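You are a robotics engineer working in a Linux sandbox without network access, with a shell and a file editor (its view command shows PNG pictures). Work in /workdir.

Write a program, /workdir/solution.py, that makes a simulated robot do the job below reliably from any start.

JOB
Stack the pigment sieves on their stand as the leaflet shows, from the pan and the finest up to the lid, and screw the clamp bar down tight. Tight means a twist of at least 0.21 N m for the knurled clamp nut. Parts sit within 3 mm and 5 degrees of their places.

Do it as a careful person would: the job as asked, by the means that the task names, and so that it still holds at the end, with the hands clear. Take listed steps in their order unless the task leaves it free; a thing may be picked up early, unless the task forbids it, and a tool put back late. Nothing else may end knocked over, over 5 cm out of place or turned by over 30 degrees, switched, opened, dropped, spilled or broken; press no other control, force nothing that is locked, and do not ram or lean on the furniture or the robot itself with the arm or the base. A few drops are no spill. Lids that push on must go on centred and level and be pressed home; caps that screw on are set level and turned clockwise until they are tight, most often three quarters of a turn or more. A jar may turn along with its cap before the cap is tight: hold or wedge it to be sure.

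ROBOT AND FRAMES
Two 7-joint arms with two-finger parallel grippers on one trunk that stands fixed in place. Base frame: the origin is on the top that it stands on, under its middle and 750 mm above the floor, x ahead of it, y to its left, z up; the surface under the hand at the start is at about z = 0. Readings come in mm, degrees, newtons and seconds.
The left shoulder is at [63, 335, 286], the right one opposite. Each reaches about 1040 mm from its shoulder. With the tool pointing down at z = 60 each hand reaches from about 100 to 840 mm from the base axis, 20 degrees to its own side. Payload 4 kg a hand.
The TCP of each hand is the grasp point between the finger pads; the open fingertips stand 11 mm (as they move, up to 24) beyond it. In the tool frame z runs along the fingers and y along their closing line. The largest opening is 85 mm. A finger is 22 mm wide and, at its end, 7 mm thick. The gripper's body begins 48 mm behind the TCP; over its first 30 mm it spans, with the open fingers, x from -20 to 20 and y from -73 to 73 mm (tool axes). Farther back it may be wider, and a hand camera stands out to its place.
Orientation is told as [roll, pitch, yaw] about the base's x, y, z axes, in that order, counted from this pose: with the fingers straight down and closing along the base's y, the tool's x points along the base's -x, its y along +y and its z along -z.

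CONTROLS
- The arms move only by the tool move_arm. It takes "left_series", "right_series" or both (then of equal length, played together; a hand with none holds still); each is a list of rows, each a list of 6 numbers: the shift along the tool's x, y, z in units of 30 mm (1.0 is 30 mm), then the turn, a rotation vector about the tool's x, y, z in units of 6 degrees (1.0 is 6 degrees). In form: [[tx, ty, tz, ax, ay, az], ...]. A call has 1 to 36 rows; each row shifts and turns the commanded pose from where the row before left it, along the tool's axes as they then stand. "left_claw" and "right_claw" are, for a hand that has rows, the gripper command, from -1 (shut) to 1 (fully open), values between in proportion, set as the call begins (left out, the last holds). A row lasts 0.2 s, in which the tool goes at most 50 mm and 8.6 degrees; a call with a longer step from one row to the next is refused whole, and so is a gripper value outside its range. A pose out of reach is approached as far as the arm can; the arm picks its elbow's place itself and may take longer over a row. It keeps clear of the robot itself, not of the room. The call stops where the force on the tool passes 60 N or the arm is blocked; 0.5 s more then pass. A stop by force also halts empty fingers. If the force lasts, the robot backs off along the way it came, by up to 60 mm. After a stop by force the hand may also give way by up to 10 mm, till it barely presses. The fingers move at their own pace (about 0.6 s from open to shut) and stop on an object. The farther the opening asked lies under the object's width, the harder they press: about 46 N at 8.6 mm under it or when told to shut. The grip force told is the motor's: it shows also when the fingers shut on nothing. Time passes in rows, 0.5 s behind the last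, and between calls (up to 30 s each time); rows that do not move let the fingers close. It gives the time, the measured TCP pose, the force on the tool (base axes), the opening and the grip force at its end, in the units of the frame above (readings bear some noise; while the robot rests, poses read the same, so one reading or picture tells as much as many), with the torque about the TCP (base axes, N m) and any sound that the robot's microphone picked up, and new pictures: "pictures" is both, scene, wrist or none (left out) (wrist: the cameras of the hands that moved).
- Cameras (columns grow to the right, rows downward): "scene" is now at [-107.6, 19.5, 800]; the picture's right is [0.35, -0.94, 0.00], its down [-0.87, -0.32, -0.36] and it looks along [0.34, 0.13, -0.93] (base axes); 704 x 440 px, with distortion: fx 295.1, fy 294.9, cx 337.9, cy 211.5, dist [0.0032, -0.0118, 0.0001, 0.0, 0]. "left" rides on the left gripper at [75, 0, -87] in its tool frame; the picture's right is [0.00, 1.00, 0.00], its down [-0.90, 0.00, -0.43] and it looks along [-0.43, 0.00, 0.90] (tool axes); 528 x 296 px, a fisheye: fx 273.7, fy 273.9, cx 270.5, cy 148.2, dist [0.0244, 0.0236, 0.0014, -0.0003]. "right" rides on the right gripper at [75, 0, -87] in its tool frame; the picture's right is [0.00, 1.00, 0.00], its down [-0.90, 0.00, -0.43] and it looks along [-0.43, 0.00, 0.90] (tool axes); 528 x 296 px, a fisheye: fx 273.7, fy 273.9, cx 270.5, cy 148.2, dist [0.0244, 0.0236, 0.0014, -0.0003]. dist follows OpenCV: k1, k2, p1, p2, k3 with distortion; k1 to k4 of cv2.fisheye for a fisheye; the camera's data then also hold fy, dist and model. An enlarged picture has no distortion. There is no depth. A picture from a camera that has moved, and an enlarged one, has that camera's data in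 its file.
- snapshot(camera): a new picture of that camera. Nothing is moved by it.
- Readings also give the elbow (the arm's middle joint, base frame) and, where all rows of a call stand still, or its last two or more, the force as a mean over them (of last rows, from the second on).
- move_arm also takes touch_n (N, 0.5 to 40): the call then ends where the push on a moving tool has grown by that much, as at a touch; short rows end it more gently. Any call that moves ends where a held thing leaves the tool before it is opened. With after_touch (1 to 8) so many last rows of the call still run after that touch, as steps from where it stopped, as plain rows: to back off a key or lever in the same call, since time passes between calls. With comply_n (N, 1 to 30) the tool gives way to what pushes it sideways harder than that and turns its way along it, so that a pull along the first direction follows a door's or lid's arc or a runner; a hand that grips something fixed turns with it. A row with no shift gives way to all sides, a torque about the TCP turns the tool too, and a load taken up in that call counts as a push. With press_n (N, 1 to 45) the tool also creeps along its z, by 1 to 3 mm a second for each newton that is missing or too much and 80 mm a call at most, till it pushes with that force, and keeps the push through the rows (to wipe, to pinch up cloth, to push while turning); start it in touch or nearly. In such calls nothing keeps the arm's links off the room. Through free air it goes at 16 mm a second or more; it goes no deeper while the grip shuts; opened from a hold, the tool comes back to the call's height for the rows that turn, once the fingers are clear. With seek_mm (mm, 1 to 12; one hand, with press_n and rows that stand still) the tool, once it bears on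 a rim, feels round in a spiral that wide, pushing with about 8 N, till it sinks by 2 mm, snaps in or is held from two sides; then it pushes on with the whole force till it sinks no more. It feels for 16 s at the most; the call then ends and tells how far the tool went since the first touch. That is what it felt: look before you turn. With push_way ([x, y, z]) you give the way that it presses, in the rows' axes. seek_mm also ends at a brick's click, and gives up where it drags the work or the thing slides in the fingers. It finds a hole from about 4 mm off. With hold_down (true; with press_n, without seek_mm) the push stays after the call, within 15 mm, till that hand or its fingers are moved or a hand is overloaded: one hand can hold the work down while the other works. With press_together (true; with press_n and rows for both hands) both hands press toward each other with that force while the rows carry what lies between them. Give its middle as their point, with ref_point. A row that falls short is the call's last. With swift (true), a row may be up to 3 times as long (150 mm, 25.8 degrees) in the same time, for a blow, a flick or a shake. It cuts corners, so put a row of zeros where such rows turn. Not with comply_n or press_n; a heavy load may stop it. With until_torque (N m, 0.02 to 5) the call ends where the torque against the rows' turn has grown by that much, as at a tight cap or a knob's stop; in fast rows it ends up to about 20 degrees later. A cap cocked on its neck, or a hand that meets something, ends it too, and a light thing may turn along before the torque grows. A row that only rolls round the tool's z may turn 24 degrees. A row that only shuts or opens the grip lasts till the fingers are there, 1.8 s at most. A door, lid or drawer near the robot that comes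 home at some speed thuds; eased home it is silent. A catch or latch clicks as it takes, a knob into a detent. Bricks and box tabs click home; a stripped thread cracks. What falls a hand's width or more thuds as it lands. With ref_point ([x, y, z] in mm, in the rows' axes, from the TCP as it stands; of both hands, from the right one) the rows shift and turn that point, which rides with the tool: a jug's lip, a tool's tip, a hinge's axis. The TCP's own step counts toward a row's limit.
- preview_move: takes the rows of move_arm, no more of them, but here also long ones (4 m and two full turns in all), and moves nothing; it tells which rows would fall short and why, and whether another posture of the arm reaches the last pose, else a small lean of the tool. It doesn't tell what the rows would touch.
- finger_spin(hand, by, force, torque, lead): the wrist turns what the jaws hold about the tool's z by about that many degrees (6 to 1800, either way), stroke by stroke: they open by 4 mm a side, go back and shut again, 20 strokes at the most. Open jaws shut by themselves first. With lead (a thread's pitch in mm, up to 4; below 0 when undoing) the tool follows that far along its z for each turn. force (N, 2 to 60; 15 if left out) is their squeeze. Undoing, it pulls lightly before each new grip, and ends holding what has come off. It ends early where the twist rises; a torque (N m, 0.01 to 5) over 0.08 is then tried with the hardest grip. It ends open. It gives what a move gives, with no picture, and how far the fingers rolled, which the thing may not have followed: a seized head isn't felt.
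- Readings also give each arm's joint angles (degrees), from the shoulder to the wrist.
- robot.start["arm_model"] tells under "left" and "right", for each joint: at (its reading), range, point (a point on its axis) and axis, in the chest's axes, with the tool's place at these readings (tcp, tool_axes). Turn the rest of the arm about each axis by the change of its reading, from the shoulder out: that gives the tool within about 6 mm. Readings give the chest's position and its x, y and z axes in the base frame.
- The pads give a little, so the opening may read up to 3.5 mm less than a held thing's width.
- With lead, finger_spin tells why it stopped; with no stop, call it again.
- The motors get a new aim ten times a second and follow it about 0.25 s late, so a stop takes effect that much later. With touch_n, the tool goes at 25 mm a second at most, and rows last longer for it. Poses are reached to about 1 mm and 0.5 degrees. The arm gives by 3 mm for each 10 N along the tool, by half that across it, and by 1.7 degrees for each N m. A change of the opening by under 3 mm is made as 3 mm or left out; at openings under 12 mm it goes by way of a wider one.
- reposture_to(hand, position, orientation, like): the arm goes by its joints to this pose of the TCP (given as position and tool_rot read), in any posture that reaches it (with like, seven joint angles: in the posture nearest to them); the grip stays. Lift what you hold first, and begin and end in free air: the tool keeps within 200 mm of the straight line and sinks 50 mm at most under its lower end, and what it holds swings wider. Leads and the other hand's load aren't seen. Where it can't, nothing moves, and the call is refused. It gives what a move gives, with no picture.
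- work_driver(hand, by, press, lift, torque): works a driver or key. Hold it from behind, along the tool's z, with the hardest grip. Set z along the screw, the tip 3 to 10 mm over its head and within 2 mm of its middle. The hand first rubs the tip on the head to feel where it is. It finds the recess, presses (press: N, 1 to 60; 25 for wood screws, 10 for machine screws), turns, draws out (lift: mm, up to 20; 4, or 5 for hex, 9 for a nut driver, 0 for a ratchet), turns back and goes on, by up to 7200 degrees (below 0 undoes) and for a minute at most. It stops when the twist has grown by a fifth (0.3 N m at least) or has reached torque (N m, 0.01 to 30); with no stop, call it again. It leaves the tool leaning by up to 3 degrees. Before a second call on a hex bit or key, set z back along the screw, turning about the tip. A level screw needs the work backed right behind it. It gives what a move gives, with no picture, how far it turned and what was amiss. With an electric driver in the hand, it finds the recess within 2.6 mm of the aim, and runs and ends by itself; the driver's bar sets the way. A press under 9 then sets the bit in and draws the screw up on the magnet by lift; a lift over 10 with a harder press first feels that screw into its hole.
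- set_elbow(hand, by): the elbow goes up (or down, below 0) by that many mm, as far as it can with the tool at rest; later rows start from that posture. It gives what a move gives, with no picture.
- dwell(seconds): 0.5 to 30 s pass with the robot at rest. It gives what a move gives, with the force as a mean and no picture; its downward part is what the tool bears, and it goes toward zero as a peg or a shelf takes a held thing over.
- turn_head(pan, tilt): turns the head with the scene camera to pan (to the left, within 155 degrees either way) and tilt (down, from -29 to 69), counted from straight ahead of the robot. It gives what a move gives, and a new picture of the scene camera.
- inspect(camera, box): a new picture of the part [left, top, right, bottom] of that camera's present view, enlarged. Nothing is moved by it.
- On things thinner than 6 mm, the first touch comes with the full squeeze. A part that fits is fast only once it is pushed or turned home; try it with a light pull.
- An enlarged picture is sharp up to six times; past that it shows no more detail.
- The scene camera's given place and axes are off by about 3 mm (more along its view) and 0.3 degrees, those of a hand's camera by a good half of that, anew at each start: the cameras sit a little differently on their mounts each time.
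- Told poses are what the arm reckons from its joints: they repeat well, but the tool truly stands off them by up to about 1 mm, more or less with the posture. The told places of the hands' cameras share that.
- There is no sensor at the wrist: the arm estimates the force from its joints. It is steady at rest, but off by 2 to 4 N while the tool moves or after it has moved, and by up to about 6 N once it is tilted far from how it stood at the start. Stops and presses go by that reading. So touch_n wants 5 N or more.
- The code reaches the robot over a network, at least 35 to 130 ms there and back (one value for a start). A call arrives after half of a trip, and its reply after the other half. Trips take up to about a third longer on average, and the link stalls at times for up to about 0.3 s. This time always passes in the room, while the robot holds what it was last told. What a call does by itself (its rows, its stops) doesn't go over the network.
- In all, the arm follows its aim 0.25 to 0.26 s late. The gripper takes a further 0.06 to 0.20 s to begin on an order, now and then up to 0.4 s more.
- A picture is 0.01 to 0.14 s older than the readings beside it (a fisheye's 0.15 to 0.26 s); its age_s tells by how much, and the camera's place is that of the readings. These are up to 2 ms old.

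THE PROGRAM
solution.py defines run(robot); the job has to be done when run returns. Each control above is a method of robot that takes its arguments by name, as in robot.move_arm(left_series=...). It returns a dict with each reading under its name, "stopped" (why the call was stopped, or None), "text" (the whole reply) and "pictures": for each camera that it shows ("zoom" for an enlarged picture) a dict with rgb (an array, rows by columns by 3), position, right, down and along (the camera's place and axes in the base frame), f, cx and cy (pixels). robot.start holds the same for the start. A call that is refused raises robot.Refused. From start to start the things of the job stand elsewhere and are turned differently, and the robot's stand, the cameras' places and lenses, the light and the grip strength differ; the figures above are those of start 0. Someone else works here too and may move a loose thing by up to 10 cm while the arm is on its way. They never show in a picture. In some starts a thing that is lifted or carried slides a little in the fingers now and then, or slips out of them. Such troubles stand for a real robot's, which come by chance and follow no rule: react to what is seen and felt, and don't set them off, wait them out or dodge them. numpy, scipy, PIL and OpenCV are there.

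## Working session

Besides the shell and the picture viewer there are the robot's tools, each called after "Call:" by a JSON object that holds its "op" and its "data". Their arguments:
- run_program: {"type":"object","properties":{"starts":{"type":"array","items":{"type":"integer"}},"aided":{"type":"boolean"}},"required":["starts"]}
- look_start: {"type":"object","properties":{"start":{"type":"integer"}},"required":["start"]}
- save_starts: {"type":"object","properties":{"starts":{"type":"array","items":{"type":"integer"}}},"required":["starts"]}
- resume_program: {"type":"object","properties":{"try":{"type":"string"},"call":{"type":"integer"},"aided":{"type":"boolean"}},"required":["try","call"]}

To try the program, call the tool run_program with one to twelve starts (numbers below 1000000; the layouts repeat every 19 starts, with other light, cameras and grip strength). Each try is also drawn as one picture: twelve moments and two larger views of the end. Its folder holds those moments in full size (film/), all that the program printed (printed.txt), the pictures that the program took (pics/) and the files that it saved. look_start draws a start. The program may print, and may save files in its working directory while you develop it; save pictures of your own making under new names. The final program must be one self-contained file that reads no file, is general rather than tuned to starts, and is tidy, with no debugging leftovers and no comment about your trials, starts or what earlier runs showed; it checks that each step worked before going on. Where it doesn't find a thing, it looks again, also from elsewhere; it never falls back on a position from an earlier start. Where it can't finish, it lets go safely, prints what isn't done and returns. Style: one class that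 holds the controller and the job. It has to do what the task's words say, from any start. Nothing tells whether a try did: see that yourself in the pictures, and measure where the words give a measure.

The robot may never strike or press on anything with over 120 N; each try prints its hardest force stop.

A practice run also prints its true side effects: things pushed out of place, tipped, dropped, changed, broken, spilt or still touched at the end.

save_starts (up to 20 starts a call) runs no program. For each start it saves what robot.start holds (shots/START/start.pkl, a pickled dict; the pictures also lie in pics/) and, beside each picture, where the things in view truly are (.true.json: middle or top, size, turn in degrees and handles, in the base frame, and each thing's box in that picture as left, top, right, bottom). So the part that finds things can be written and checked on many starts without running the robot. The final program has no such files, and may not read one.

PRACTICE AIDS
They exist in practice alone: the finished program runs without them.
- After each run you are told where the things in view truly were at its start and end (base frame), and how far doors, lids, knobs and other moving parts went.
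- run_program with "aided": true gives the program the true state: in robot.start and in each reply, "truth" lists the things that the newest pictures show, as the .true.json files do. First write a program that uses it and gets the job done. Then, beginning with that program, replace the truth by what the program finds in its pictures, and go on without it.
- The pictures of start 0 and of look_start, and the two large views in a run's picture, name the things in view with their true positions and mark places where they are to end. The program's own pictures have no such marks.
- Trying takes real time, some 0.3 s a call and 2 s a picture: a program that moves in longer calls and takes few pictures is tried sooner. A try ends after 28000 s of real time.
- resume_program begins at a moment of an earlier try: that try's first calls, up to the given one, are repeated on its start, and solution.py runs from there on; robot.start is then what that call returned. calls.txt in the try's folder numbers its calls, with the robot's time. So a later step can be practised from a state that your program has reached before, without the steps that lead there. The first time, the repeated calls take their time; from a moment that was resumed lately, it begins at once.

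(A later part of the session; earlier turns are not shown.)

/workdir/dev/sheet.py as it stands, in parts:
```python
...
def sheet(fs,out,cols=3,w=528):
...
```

```bash
cd /workdir && ls -la . dev runs | head -80 && cat dev/collect.py && cat dev/xlib.py
```

```text
.:
total 36
drwxr-xr-x  8 agent agent 4096 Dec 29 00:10 .
drwxr-xr-x 22 root  root  4096 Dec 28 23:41 ..
drwxr-xr-x  3 agent agent 4096 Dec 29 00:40 dev
drwxr-xr-x  2 agent agent 4096 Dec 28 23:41 pics
drwxr-xr-x 20 agent agent 4096 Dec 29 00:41 runs
drwxr-xr-x 21 agent agent 4096 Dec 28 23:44 shots
-rw-r--r--  1 agent agent 2547 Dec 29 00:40 solution.py
drwxr-xr-x  3 agent agent 4096 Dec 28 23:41 start0
drwxr-xr-x  2 agent agent 4096 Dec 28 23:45 v

dev:
total 32
drwxr-xr-x 3 agent agent 4096 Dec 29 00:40 .
drwxr-xr-x 8 agent agent 4096 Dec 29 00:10 ..
drwxr-xr-x 2 agent agent 4096 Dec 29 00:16 __pycache__
-rw-r--r-- 1 agent agent 2547 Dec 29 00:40 collect.py
-rw-r--r-- 1 agent agent  755 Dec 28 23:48 sheet.py
-rw-r--r-- 1 agent agent 1204 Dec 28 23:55 side.py
-rw-r--r-- 1 agent agent 6477 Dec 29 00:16 xlib.py

runs:
total 80
drwxr-xr-x 20 agent agent 4096 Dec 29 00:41 .
drwxr-xr-x  8 agent agent 4096 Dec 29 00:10 ..
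drwxr-xr-x  4 agent agent 4096 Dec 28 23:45 002_start1
drwxr-xr-x  4 agent agent 4096 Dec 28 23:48 003_start1
drwxr-xr-x  4 agent agent 4096 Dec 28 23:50 004_start1
drwxr-xr-x  4 agent agent 4096 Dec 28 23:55 005_start1
drwxr-xr-x  4 agent agent 4096 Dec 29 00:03 006_start12
drwxr-xr-x  4 agent agent 4096 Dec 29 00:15 007_start12
drwxr-xr-x  4 agent agent 4096 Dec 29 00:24 008_start12
drwxr-xr-x  4 agent agent 4096 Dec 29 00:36 009_start12
drwxr-xr-x  4 agent agent 4096 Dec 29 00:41 010_start19
drwxr-xr-x  4 agent agent 4096 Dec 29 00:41 010_start20
drwxr-xr-x  4 agent agent 4096 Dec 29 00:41 010_start21
drwxr-xr-x  4 agent agent 4096 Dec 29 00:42 010_start22
drwxr-xr-x  4 agent agent 4096 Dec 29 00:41 010_start23
drwxr-xr-x  4 agent agent 4096 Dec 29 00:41 010_start24
drwxr-xr-x  4 agent agent 4096 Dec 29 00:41 010_start25
drwxr-xr-x  4 agent agent 4096 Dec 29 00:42 010_start26
drwxr-xr-x  4 agent agent 4096 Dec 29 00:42 010_start27
drwxr-xr-x  4 agent agent 4096 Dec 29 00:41 010_start28
import sys,os;sys.path.insert(0,'/workdir/dev')
from xlib import *
def run(robot):
    x=X(robot);log=[]
    truth={}
    def upd():
        for i,t in enumerate(x.traw): pass
    def keep(tag,pic,hand=None,**kw):
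        log.append(dict(tag=tag,pic=pic,hand=hand,tool=x.pose(hand) if hand else None,gap=x.st[hand+'_finger_gap'] if hand else None,truth=x.traw,**kw))
    park={'left':[400,340,400],'right':[400,-340,400]}
    for h in park:
        p,R=x.pose(h);x.go(h,[p[0],p[1],400],R,show=False)
    for h in park: x.go(h,park[h],toR([0,0,180]),show=False)
    r=x.note(robot.turn_head(pan=0,tilt=58));keep('scene',r['pictures']['scene']);sc=r['pictures']['scene'];T=list(x.traw)
    S=[t for t in T if t['name']=='sieve stand'][0]['centre']
    for s in (1,-1):
        c=np.array([[S[0]+a,S[1]+s*b,20] for a in (-230,230) for b in (-30,440)]);uv=project(sc,c)
        box=[int(v) for v in np.r_[uv.min(0),uv.max(0)]]
        z=robot.inspect(camera='scene',box=box);print(z['text']);keep('scenezoom',z['pictures']['zoom'])
    def settle(h): x.note(robot.move_arm(**{h+'_series':[[0]*6]}))
    for h,sg in (('left',1),('right',-1)):
        for yaw in (180,180-sg*100,180+sg*60):
            x.go(h,[S[0],S[1],280],toR([0,0,yaw]),show=False);settle(h)
            keep('calib',x.zoom(h,[S[0],S[1],150],105),h)
        x.go(h,[S[0]-30,S[1]+sg*200,380],toR([0,15,180]),show=False);settle(h)
        keep('top',x.note(robot.snapshot(camera=h))['pictures'][h],h)
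        for t in T:
            c=np.array(t['centre'])
            if c[2]>40 or 'board' in t['name'] or (c[1]-S[1])*sg<=0: continue
            if not(t['tilt']>0 or 'sieve' not in t['name'] or 'lid' in t['name'] or 'orange' in t['name']):continue
            near=np.hypot(c[0]-S[0],c[1]-S[1])<190
            D=350 if near else 220
            az=np.degrees(np.arctan2(c[1]-SH[h][1],c[0]-SH[h][0]))
            for el in (64.5,50,40):
                p,R=x.lookpose(c,D,az,el)
                if np.linalg.norm(p-309*R[:,2]-SH[h])>275:break
            q,Rq=x.pose(h)
            x.go(h,[q[0],q[1],max(q[2],280)],Rq,show=False);x.go(h,[p[0],p[1],290],R,show=False);x.go(h,p,R,show=False);settle(h)
            keep('hover',x.zoom(h,c,110),h,thing=t)
            if t['tilt']>0 or 'pan' in t['name'] or 'nut' in t['name']:
                keep('close',x.zoom(h,c,max(t['size'])*.5+16),h,thing=t)
        q,Rq=x.pose(h);x.go(h,[q[0],q[1],max(q[2],290)],Rq,show=False);x.go(h,park[h],toR([0,0,180]),show=False)
    pickle.dump(dict(log=log,truth=T,end=x.traw),open('log.pkl','wb'))
import numpy as np, cv2, pickle, os, json
from scipy.spatial.transform import Rotation as Rot
R0=np.diag([-1.,1,-1])
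def toR(rpy): return Rot.from_euler('xyz',rpy,degrees=True).as_matrix()@R0
CAMP=np.array([75,0,-87.]); CAMR=np.array([[0,1,0],[-0.9026,0,-0.4305],[-0.4305,0,0.9026]])
def project(pic,P):
    P=np.atleast_2d(P)-np.array(pic['position'])
    x=P@np.array(pic['right']);y=P@np.array(pic['down']);z=P@np.array(pic['along'])
    m=pic.get('model');d=pic.get('dist')
    if m=='fisheye':
        r=np.hypot(x,y)+1e-9;t=np.arctan2(r,z);td=t*(1+d[0]*t**2+d[1]*t**4+d[2]*t**6+d[3]*t**8);a=x/r*td;b=y/r*td
    else:
        a=x/z;b=y/z
        if m=='radial':
            r2=a*a+b*b;k=1+d[0]*r2+d[1]*r2*r2+d[4]*r2**3
            a,b=a*k+2*d[2]*a*b+d[3]*(r2+2*a*a),b*k+d[2]*(r2+2*b*b)+2*d[3]*a*b
    return np.stack([pic['cx']+pic['f']*a,pic['cy']+pic.get('fy',pic['f'])*b],1)
class X:
    def __init__(s,robot):
        s.r=robot;s.st=robot.start;s.pics=dict(robot.start['pictures']);s.truth={}
        s.note(robot.start)
    def note(s,r):
        if 'left_position' in r: s.st=r
        s.pics.update(r.get('pictures') or {})
        t=r.get('truth')
        if t:
            s.traw=t
        return r
    def pose(s,h): return np.array(s.st[h+'_position']),toR(s.st[h+'_tool_rot'])
    def goto(s,hand,p,R=None,step=40,rstep=8,show=True,**kw):
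        p0,Rc=s.pose(hand);p=np.array(p,float)
        if R is None:R=Rc
        rv=Rot.from_matrix(Rc.T@R).as_rotvec(degrees=True)
        n=int(max(1,np.ceil(np.linalg.norm(p-p0)/step),np.ceil(np.linalg.norm(rv)/rstep)))
        rows=[];d=(np.array(p)-p0)/n
        for i in range(n):
            rows.append([float(v) for v in list(Rc.T@d/30)+list(rv/n/6)]);Rc=Rc@Rot.from_rotvec(rv/n,degrees=True).as_matrix()
        if 'claw' in kw: kw[hand+'_claw']=kw.pop('claw')
        for k in range(0,n,36):
            r=s.note(s.r.move_arm(**{hand+'_series':rows[k:k+36]},**kw))
            if r['stopped']:break
        if show: s.show(hand)
        return r
    def show(s,h):
        r=s.st;print(r['time'],h,r[h+'_position'],r[h+'_tool_rot'],'F',r[h+'_wrist_force'],'T',r[h+'_ft_torque'],'gap',r[h+'_finger_gap'],r[h+'_gripper_force'],'J',r[h+'_joint angles'],'stop',r['stopped'])
    def campic(s,h):
        p,R=s.pose(h);c=dict(s.pics[h]);c['position']=p+R@CAMP
        c['right'],c['down'],c['along']=[R@v for v in CAMR];return c
    def zoom(s,cam,P,rad):
        c=s.campic(cam) if cam!='scene' else s.pics['scene']
        uv=project(c,P)[0];h=rad/np.linalg.norm(np.array(P)-c['position'])*c['f']
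        H,W=c['rgb'].shape[:2]
        box=[int(max(0,uv[0]-h)),int(max(0,uv[1]-h)),int(min(W,uv[0]+h)),int(min(H,uv[1]+h))]
        z=s.r.inspect(camera=cam,box=box);print('zoom',box,z['text'],z['pictures']['zoom']['rgb'].shape);return z['pictures']['zoom']
    def lookpose(s,P,dist,az,el):
        """camera at azimuth az, elevation el from P, looking at it"""
        R=toR([0,-(90-el-25.5),az+180])
        a=R@CAMR[2];c=np.array(P)-a*dist
        return c-R@CAMP,R
class Arm:
    def __init__(s,m,chest):
        s.at=np.array(m['at']);s.pt=np.array(m['point'])+chest;s.ax=np.array(m['axis']);s.ax/=np.linalg.norm(s.ax,axis=1)[:,None]
        s.tcp=np.array(m['tcp'])+chest;s.R=Rot.from_matrix(np.array(m['tool_axes']).T).as_matrix();s.rng=np.array(m['range'])
    def fk(s,q):
        R=np.eye(3);t=np.zeros(3);pts=[];axs=[]
        for i in range(7):
            pts.append(R@s.pt[i]+t);axs.append(R@s.ax[i])
            Ri=Rot.from_rotvec(s.ax[i]*np.radians(q[i]-s.at[i])).as_matrix()
            t=t+R@(s.pt[i]-Ri@s.pt[i]);R=R@Ri
        return R@s.tcp+t,R@s.R,np.array(pts),np.array(axs)
    def ik(s,p,R,q0,it=60):
        q=np.array(q0,float)
        for _ in range(it):
            pc,Rc,pts,axs=s.fk(q)
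            e=np.r_[(p-pc)/300,Rot.from_matrix(R@Rc.T).as_rotvec()]
            J=np.vstack([np.cross(axs,pc-pts).T/300,axs.T]);J[:,2]=0
            d=J.T@np.linalg.solve(J@J.T+1e-3*np.eye(6),e);d*=min(1,0.4/np.abs(d).max())
            q+=np.degrees(d)
        return (q+180)%360-180,np.linalg.norm(e)
SH={'left':np.array([60,335,286.]),'right':np.array([60,-335,286.])}
def wrap(a): return (a+180)%360-180
def tipz(g): return np.sqrt(57.15**2-(g/2-5.1)**2)-32.2
def claw(g): return float(np.clip(g/42.5-1,-1,1))
def split(R):
    u=-R[:,2];a=np.cross([0,0,1],u);n=np.linalg.norm(a)
    lean=a/max(n,1e-9)*np.arctan2(n,u[2]);M=Rot.from_rotvec(-lean).as_matrix()@R@R0
    return lean,np.degrees(np.arctan2(M[1,0],M[0,0]))
def join(lean,yaw): return Rot.from_rotvec(lean).as_matrix()@toR([0,0,yaw])
def azim(h,p,R):
    w=p-309*R[:,2]-SH[h];return np.degrees(np.arctan2(w[1],w[0]))
def twist(h,p,R): return wrap(split(R)[1]-180-azim(h,p,R))
def go(s,h,p,R=None,step=45,show=True,**kw):
    p0,Rc=s.pose(h);p=np.array(p,float)
    if R is None:R=Rc
    l0,y0=split(Rc);l1,y1=split(R);t0=twist(h,p0,Rc);j7=s.st[h+'_joint angles'][6]*(1 if h=='right' else -1)
    if abs(t0)>110 and t0*j7<0:t0-=360*np.sign(t0)
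    dy=twist(h,p,R)-t0+azim(h,p,R)-azim(h,p0,Rc)
    n=int(max(1,np.ceil(np.linalg.norm(p-p0)/step),np.ceil(np.hypot(abs(dy),np.degrees(np.linalg.norm(l1-l0)))/7.5)))
    rows=[];pc=p0
    for i in range(1,n+1):
        t=i/n;pn=p0+(p-p0)*t;Rn=join(l0+(l1-l0)*t,y0+dy*t)
        rows.append([float(v) for v in np.r_[Rc.T@(pn-pc)/30,Rot.from_matrix(Rc.T@Rn).as_rotvec(degrees=True)/6]]);pc,Rc=pn,Rn
    if 'gap' in kw: kw[h+'_claw']=claw(kw.pop('gap'))
    pics=kw.pop('pictures',None)
    for k in range(0,n,36):
        if pics and k+36>=n:kw['pictures']=pics
        r=s.note(s.r.move_arm(**{h+'_series':rows[k:k+36]},**kw))
        if r['stopped']:break
    if show:s.show(h)
    return r
X.go=go
def grip(s,h,g):
    r=s.note(s.r.move_arm(**{h+'_series':[[0]*6],h+'_claw':claw(g)}));s.show(h);return r
X.grip=grip
def extra(r):
    return [l for l in r['text'].split('\n') if not l.startswith(('left_','right_','chest','head','time'))]
def tru(s,name): return [t for t in s.traw if name in t['name']]
X.tru=tru
def loadpic(f):
    d=json.load(open(f[:-4]+'.json'));d={k:(np.array(v) if isinstance(v,list) else v) for k,v in d.items()}
    d['rgb']=cv2.imread(f)[:,:,::-1].copy();return d
def ortho(pic,c,z,rad,S=4):
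    a=np.arange(-rad,rad,1/S);A,B=np.meshgrid(a,a)
    T=np.stack([c[0]-B,c[1]-A,A*0+z],-1)
    uv=project(pic,T.reshape(-1,3)).reshape(A.shape+(2,)).astype(np.float32)
    return cv2.remap(np.ascontiguousarray(pic['rgb'][:,:,::-1]),uv[...,0],uv[...,1],cv2.INTER_LINEAR)
```

```bash
cd /workdir && ls runs/010_start19 runs/010_start19/pics; cat runs/010_start19/printed.txt | tail -20; cat runs/010_start19/calls.txt | head
```

```text
runs/010_start19:
calls.txt
film
film.png
pics
printed.txt
solution.py

runs/010_start19/pics:
000_left.json
000_left.png
000_right.json
000_right.png
000_scene.json
000_scene.png
007_scene.json
007_scene.png
Traceback (most recent call last):
  File "solution.py", line 15, in run
    S=[t for t in T if t['name']=='sieve stand'][0]['centre']
      ~~~~~~~~~~~~~~~~~~~~~~~~~~~~~~~~~~~~~~~~~~^^^
IndexError: list index out of range
1 1.2 s move_arm
2 2.2 s move_arm
3 7.8 s move_arm
4 13.2 s move_arm
5 14.4 s turn_head
```

View /workdir/runs/010_start19/pics/007_scene.png

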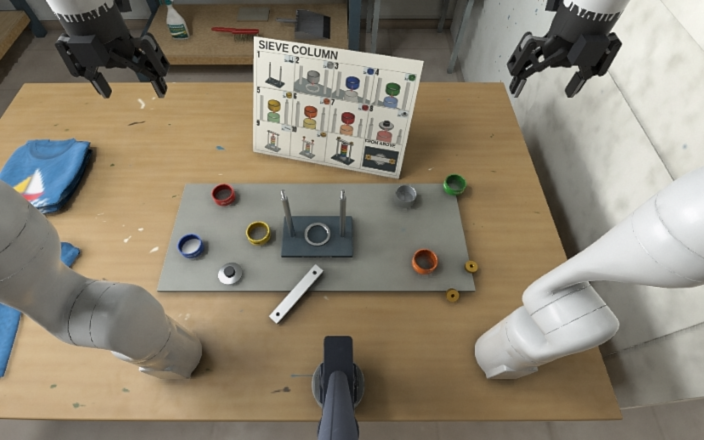

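```bash
cd /workdir && cat dev/sheet.py; ls runs/010_start22/pics | head -80; cat runs/010_start22/printed.txt | head -20; cat runs/010_start19/pics/007_scene.json
```

```text
import cv2,glob,sys,numpy as np,os
def sheet(fs,out,cols=3,w=528):
    ims=[]
    for f in fs:
        im=cv2.imread(f) if isinstance(f,str) else f
        im=cv2.resize(im,(w,int(im.shape[0]*w/im.shape[1])),interpolation=cv2.INTER_AREA)
        if isinstance(f,str): cv2.putText(im,os.path.basename(f)[:-4],(4,16),0,.55,(255,0,255),2)
        ims.append(im)
    rows=[]
    for k in range(0,len(ims),cols):
        g=ims[k:k+cols];h=max(i.shape[0] for i in g)
        g=[np.pad(i,((0,h-i.shape[0]),(0,0),(0,0))) for i in g]+[np.zeros((h,w,3),np.uint8)]*(cols-len(g))
        rows.append(np.hstack(g))
    cv2.imwrite(out,np.vstack(rows))
if __name__=='__main__':
    cols=int(sys.argv[1]);w=int(sys.argv[2]);sheet(sys.argv[3:],'/workdir/v/a.png',cols,w)
000_left.json
000_left.png
000_right.json
000_right.png
000_scene.json
000_scene.png
007_scene.json
007_scene.png
008_zoom.json
008_zoom.png
009_zoom.json
009_zoom.png
012_zoom.json
012_zoom.png
016_zoom.json
016_zoom.png
020_zoom.json
020_zoom.png
023_left.json
023_left.png
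029_zoom.json
029_zoom.png
030_zoom.json
030_zoom.png
037_zoom.json
037_zoom.png
040_zoom.json
040_zoom.png
044_zoom.json
044_zoom.png
047_right.json
047_right.png
053_zoom.json
053_zoom.png
054_zoom.json
054_zoom.png
060_zoom.json
060_zoom.png
066_zoom.json
066_zoom.png
067_zoom.json
067_zoom.png
073_zoom.json
073_zoom.png
074_zoom.json
074_zoom.png
080_zoom.json
080_zoom.png
081_zoom.json
081_zoom.png
3.24 times; it has an f, cx and cy of its own
3.22 times; it has an f, cx and cy of its own
zoom [146, 0, 397, 242] 1.78 times; it has an f, cx and cy of its own (528, 528, 3)
zoom [145, 0, 395, 242] 1.79 times; it has an f, cx and cy of its own (528, 528, 3)
zoom [145, 0, 394, 241] 1.80 times; it has an f, cx and cy of its own (528, 528, 3)
zoom [133, 11, 407, 285] 1.63 times; it has an f, cx and cy of its own (528, 528, 3)
zoom [217, 95, 323, 201] 4.87 times; it has an f, cx and cy of its own (528, 528, 3)
zoom [145, 0, 395, 242] 1.79 times; it has an f, cx and cy of its own (528, 528, 3)
zoom [146, 0, 396, 242] 1.79 times; it has an f, cx and cy of its own (528, 528, 3)
zoom [145, 0, 395, 242] 1.79 times; it has an f, cx and cy of its own (528, 528, 3)
zoom [184, 63, 356, 235] 2.88 times; it has an f, cx and cy of its own (528, 528, 3)
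zoom [237, 115, 304, 183] 7.20 times; it has an f, cx and cy of its own (528, 528, 3)
zoom [134, 11, 407, 284] 1.64 times; it has an f, cx and cy of its own (528, 528, 3)
zoom [183, 61, 355, 233] 2.88 times; it has an f, cx and cy of its own (528, 528, 3)
zoom [197, 75, 341, 219] 3.51 times; it has an f, cx and cy of its own (528, 528, 3)
zoom [132, 10, 406, 284] 1.63 times; it has an f, cx and cy of its own (528, 528, 3)
zoom [232, 110, 306, 184] 7.05 times; it has an f, cx and cy of its own (528, 528, 3)
zoom [135, 10, 409, 284] 1.63 times; it has an f, cx and cy of its own (528, 528, 3)
zoom [234, 110, 309, 185] 6.96 times; it has an f, cx and cy of its own (528, 528, 3)
{"position": [-91.1, -0.1, 811.7], "right": [-0.0012, -1.0, 0.0], "down": [-0.8481, 0.001, -0.5298], "along": [0.5298, -0.0006, -0.8482], "f": 369.0, "cx": 337.9, "cy": 211.5, "fy": 368.9, "dist": [0.0032, -0.0118, 0.0001, 0.0, 0], "model": "radial", "age_s": 0.043}
```

```bash
cd /workdir && cat > solution.py <<'E'
import sys,os;sys.path.insert(0,'/workdir/dev')
from xlib import *
def run(robot):
    print([t['name'] for t in robot.start['truth']])
    r=robot.turn_head(pan=0,tilt=58)
    print([t['name'] for t in r['truth']])
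    r=robot.snapshot(camera='scene')
    print([t['name'] for t in r['truth']])
E
python3 - <<'E'
import json,glob
for s in (0,1,2,3):
    for f in sorted(glob.glob(f'/workdir/shots/{s}/pics/*.true.json')):
        d=json.load(open(f));
        d=d if isinstance(d,list) else d.get('things',d)
        print(s,f[-20:],[t['name'] for t in d])
E
```

```text
0 s/000_left.true.json ['steel pan', 'blue test sieve', 'green test sieve', 'yellow test sieve', 'orange test sieve', 'red test sieve', 'sieve lid', 'clamp bar', 'knurled clamp nut', 'knurled clamp nut', 'pigment sieves leaflet', 'sieve stand', 'pigment sieves work board', 'wet room sliding door']
0 /000_right.true.json ['steel pan', 'blue test sieve', 'green test sieve', 'yellow test sieve', 'orange test sieve', 'red test sieve', 'sieve lid', 'clamp bar', 'knurled clamp nut', 'knurled clamp nut', 'pigment sieves leaflet', 'sieve stand', 'pigment sieves work board', 'wet room sliding door']
0 /000_scene.true.json ['steel pan', 'blue test sieve', 'green test sieve', 'yellow test sieve', 'orange test sieve', 'red test sieve', 'sieve lid', 'clamp bar', 'knurled clamp nut', 'knurled clamp nut', 'pigment sieves leaflet', 'sieve stand', 'pigment sieves work board', 'wet room sliding door']
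1 s/000_left.true.json ['steel pan', 'blue test sieve', 'green test sieve', 'yellow test sieve', 'orange test sieve', 'red test sieve', 'sieve lid', 'clamp bar', 'knurled clamp nut', 'knurled clamp nut', 'pigment sieves leaflet', 'sieve stand', 'pigment sieves work board', 'wet room sliding door']
1 /000_right.true.json ['steel pan', 'blue test sieve', 'green test sieve', 'yellow test sieve', 'orange test sieve', 'red test sieve', 'sieve lid', 'clamp bar', 'knurled clamp nut', 'knurled clamp nut', 'pigment sieves leaflet', 'sieve stand', 'pigment sieves work board', 'wet room sliding door']
1 /000_scene.true.json ['steel pan', 'blue test sieve', 'green test sieve', 'yellow test sieve', 'orange test sieve', 'red test sieve', 'sieve lid', 'clamp bar', 'knurled clamp nut', 'knurled clamp nut', 'pigment sieves leaflet', 'sieve stand', 'pigment sieves work board', 'wet room sliding door']
2 s/000_left.true.json ['steel pan', 'blue test sieve', 'green test sieve', 'yellow test sieve', 'orange test sieve', 'red test sieve', 'sieve lid', 'clamp bar', 'knurled clamp nut', 'knurled clamp nut', 'pigment sieves leaflet', 'sieve stand', 'pigment sieves work board']
2 /000_right.true.json ['steel pan', 'blue test sieve', 'green test sieve', 'yellow test sieve', 'orange test sieve', 'red test sieve', 'sieve lid', 'clamp bar', 'knurled clamp nut', 'knurled clamp nut', 'pigment sieves leaflet', 'sieve stand', 'pigment sieves work board']
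2 /000_scene.true.json ['steel pan', 'blue test sieve', 'green test sieve', 'yellow test sieve', 'orange test sieve', 'red test sieve', 'sieve lid', 'clamp bar', 'knurled clamp nut', 'knurled clamp nut', 'pigment sieves leaflet', 'sieve stand', 'pigment sieves work board']
3 s/000_left.true.json ['steel pan', 'blue test sieve', 'green test sieve', 'yellow test sieve', 'orange test sieve', 'red test sieve', 'sieve lid', 'clamp bar', 'knurled clamp nut', 'knurled clamp nut', 'sieve stand', 'pigment sieves work board', 'pigment sieves leaflet']
3 /000_right.true.json ['steel pan', 'blue test sieve', 'green test sieve', 'yellow test sieve', 'orange test sieve', 'red test sieve', 'sieve lid', 'clamp bar', 'knurled clamp nut', 'knurled clamp nut', 'sieve stand', 'pigment sieves work board', 'pigment sieves leaflet']
3 /000_scene.true.json ['steel pan', 'blue test sieve', 'green test sieve', 'yellow test sieve', 'orange test sieve', 'red test sieve', 'sieve lid', 'clamp bar', 'knurled clamp nut', 'knurled clamp nut', 'sieve stand', 'pigment sieves work board', 'pigment sieves leaflet']
```

Call:
{"op": "run_program", "data": {"starts": [19], "aided": true}}

```text
start 19: the program ran to its end; ended at 1 s after 2 calls; force stops 0; side effects: none; picture: runs/011_start19/film.png
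truly, at the start (base frame, mm): steel pan middle [440.0, -171.0, 27.0], turned -32.0 degrees; blue test sieve middle [299.0, 348.0, 25.0], turned 178.0 degrees; green test sieve middle [478.0, -305.0, 25.0], turned 174.0 degrees; yellow test sieve middle [333.0, 192.0, 25.0], turned 13.0 degrees; orange test sieve middle [259.0, -199.0, 25.0], turned -46.0 degrees; red test sieve middle [446.0, 295.0, 25.0], turned 177.0 degrees; sieve lid middle [234.0, 247.0, 22.0], turned -26.0 degrees; clamp bar middle [187.0, 92.0, 15.0], turned 140.0 degrees; knurled clamp nut middle [186.0, -254.0, 12.0], turned 93.0 degrees; knurled clamp nut middle [249.0, -306.0, 18.0], turned 135.0 degrees; pigment sieves leaflet middle [657.0, 17.0, 133.0], turned -103.0 degrees; sieve stand middle [330.0, 50.0, 110.0], turned -90.0 degrees; pigment sieves work board middle [345.0, 50.0, 5.0], turned -90.0 degrees
truly, at the end (base frame, mm): steel pan middle [440.0, -171.0, 27.0], turned -32.0 degrees; blue test sieve middle [299.0, 348.0, 25.0], turned 178.0 degrees; green test sieve middle [478.0, -305.0, 25.0], turned 174.0 degrees; yellow test sieve middle [333.0, 192.0, 25.0], turned 13.0 degrees; orange test sieve middle [259.0, -199.0, 25.0], turned -46.0 degrees; red test sieve middle [446.0, 295.0, 25.0], turned 177.0 degrees; sieve lid middle [234.0, 247.0, 22.0], turned -26.0 degrees; clamp bar middle [187.0, 92.0, 15.0], turned 140.0 degrees; knurled clamp nut middle [186.0, -254.0, 12.0], turned 93.0 degrees; knurled clamp nut middle [249.0, -306.0, 18.0], turned 135.0 degrees; pigment sieves leaflet middle [657.0, 17.0, 133.0], turned -103.0 degrees; sieve stand middle [330.0, 50.0, 110.0], turned -90.0 degrees; pigment sieves work board middle [345.0, 50.0, 5.0],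 turned -90.0 degrees
['steel pan', 'blue test sieve', 'green test sieve', 'yellow test sieve', 'orange test sieve', 'red test sieve', 'sieve lid', 'clamp bar', 'knurled clamp nut', 'knurled clamp nut', 'pigment sieves leaflet', 'sieve stand', 'pigment sieves work board']
['steel pan', 'blue test sieve', 'green test sieve', 'yellow test sieve', 'orange test sieve', 'red test sieve', 'sieve lid', 'clamp bar', 'knurled clamp nut', 'knurled clamp nut', 'pigment sieves leaflet', 'sieve stand', 'pigment sieves work board']
['steel pan', 'blue test sieve', 'green test sieve', 'yellow test sieve', 'orange test sieve', 'red test sieve', 'sieve lid', 'clamp bar', 'knurled clamp nut', 'knurled clamp nut', 'pigment sieves leaflet', 'sieve stand', 'pigment sieves work board']
```

```bash
cd /workdir && python3 - <<'E'
import pickle,sys,cv2,numpy as np
sys.path.insert(0,'dev')
from sheet import sheet
ims=[]
for s in (22,26,27):
    d=pickle.load(open(f'runs/010_start{s}/log.pkl','rb'))
    for e in d['log']:
        if e['tag']=='close':
            t=e['thing'];im=np.ascontiguousarray(e['pic']['rgb'][:,:,::-1]);cv2.putText(im,f"{s} {t['name'][:12]} {t['tilt']}",(5,25),0,.9,(255,0,255),2);ims.append(im)
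sheet(ims,'v/a.png',5,340);print(len(ims))
ims=[]
for s in (22,26,27):
    d=pickle.load(open(f'runs/010_start{s}/log.pkl','rb'))
    ims+=[np.ascontiguousarray(e['pic']['rgb'][:,:,::-1]) for e in d['log'] if e['tag'].startswith('scene')]
sheet(ims,'v/b.png',3,640)
E
```

```text
16
```

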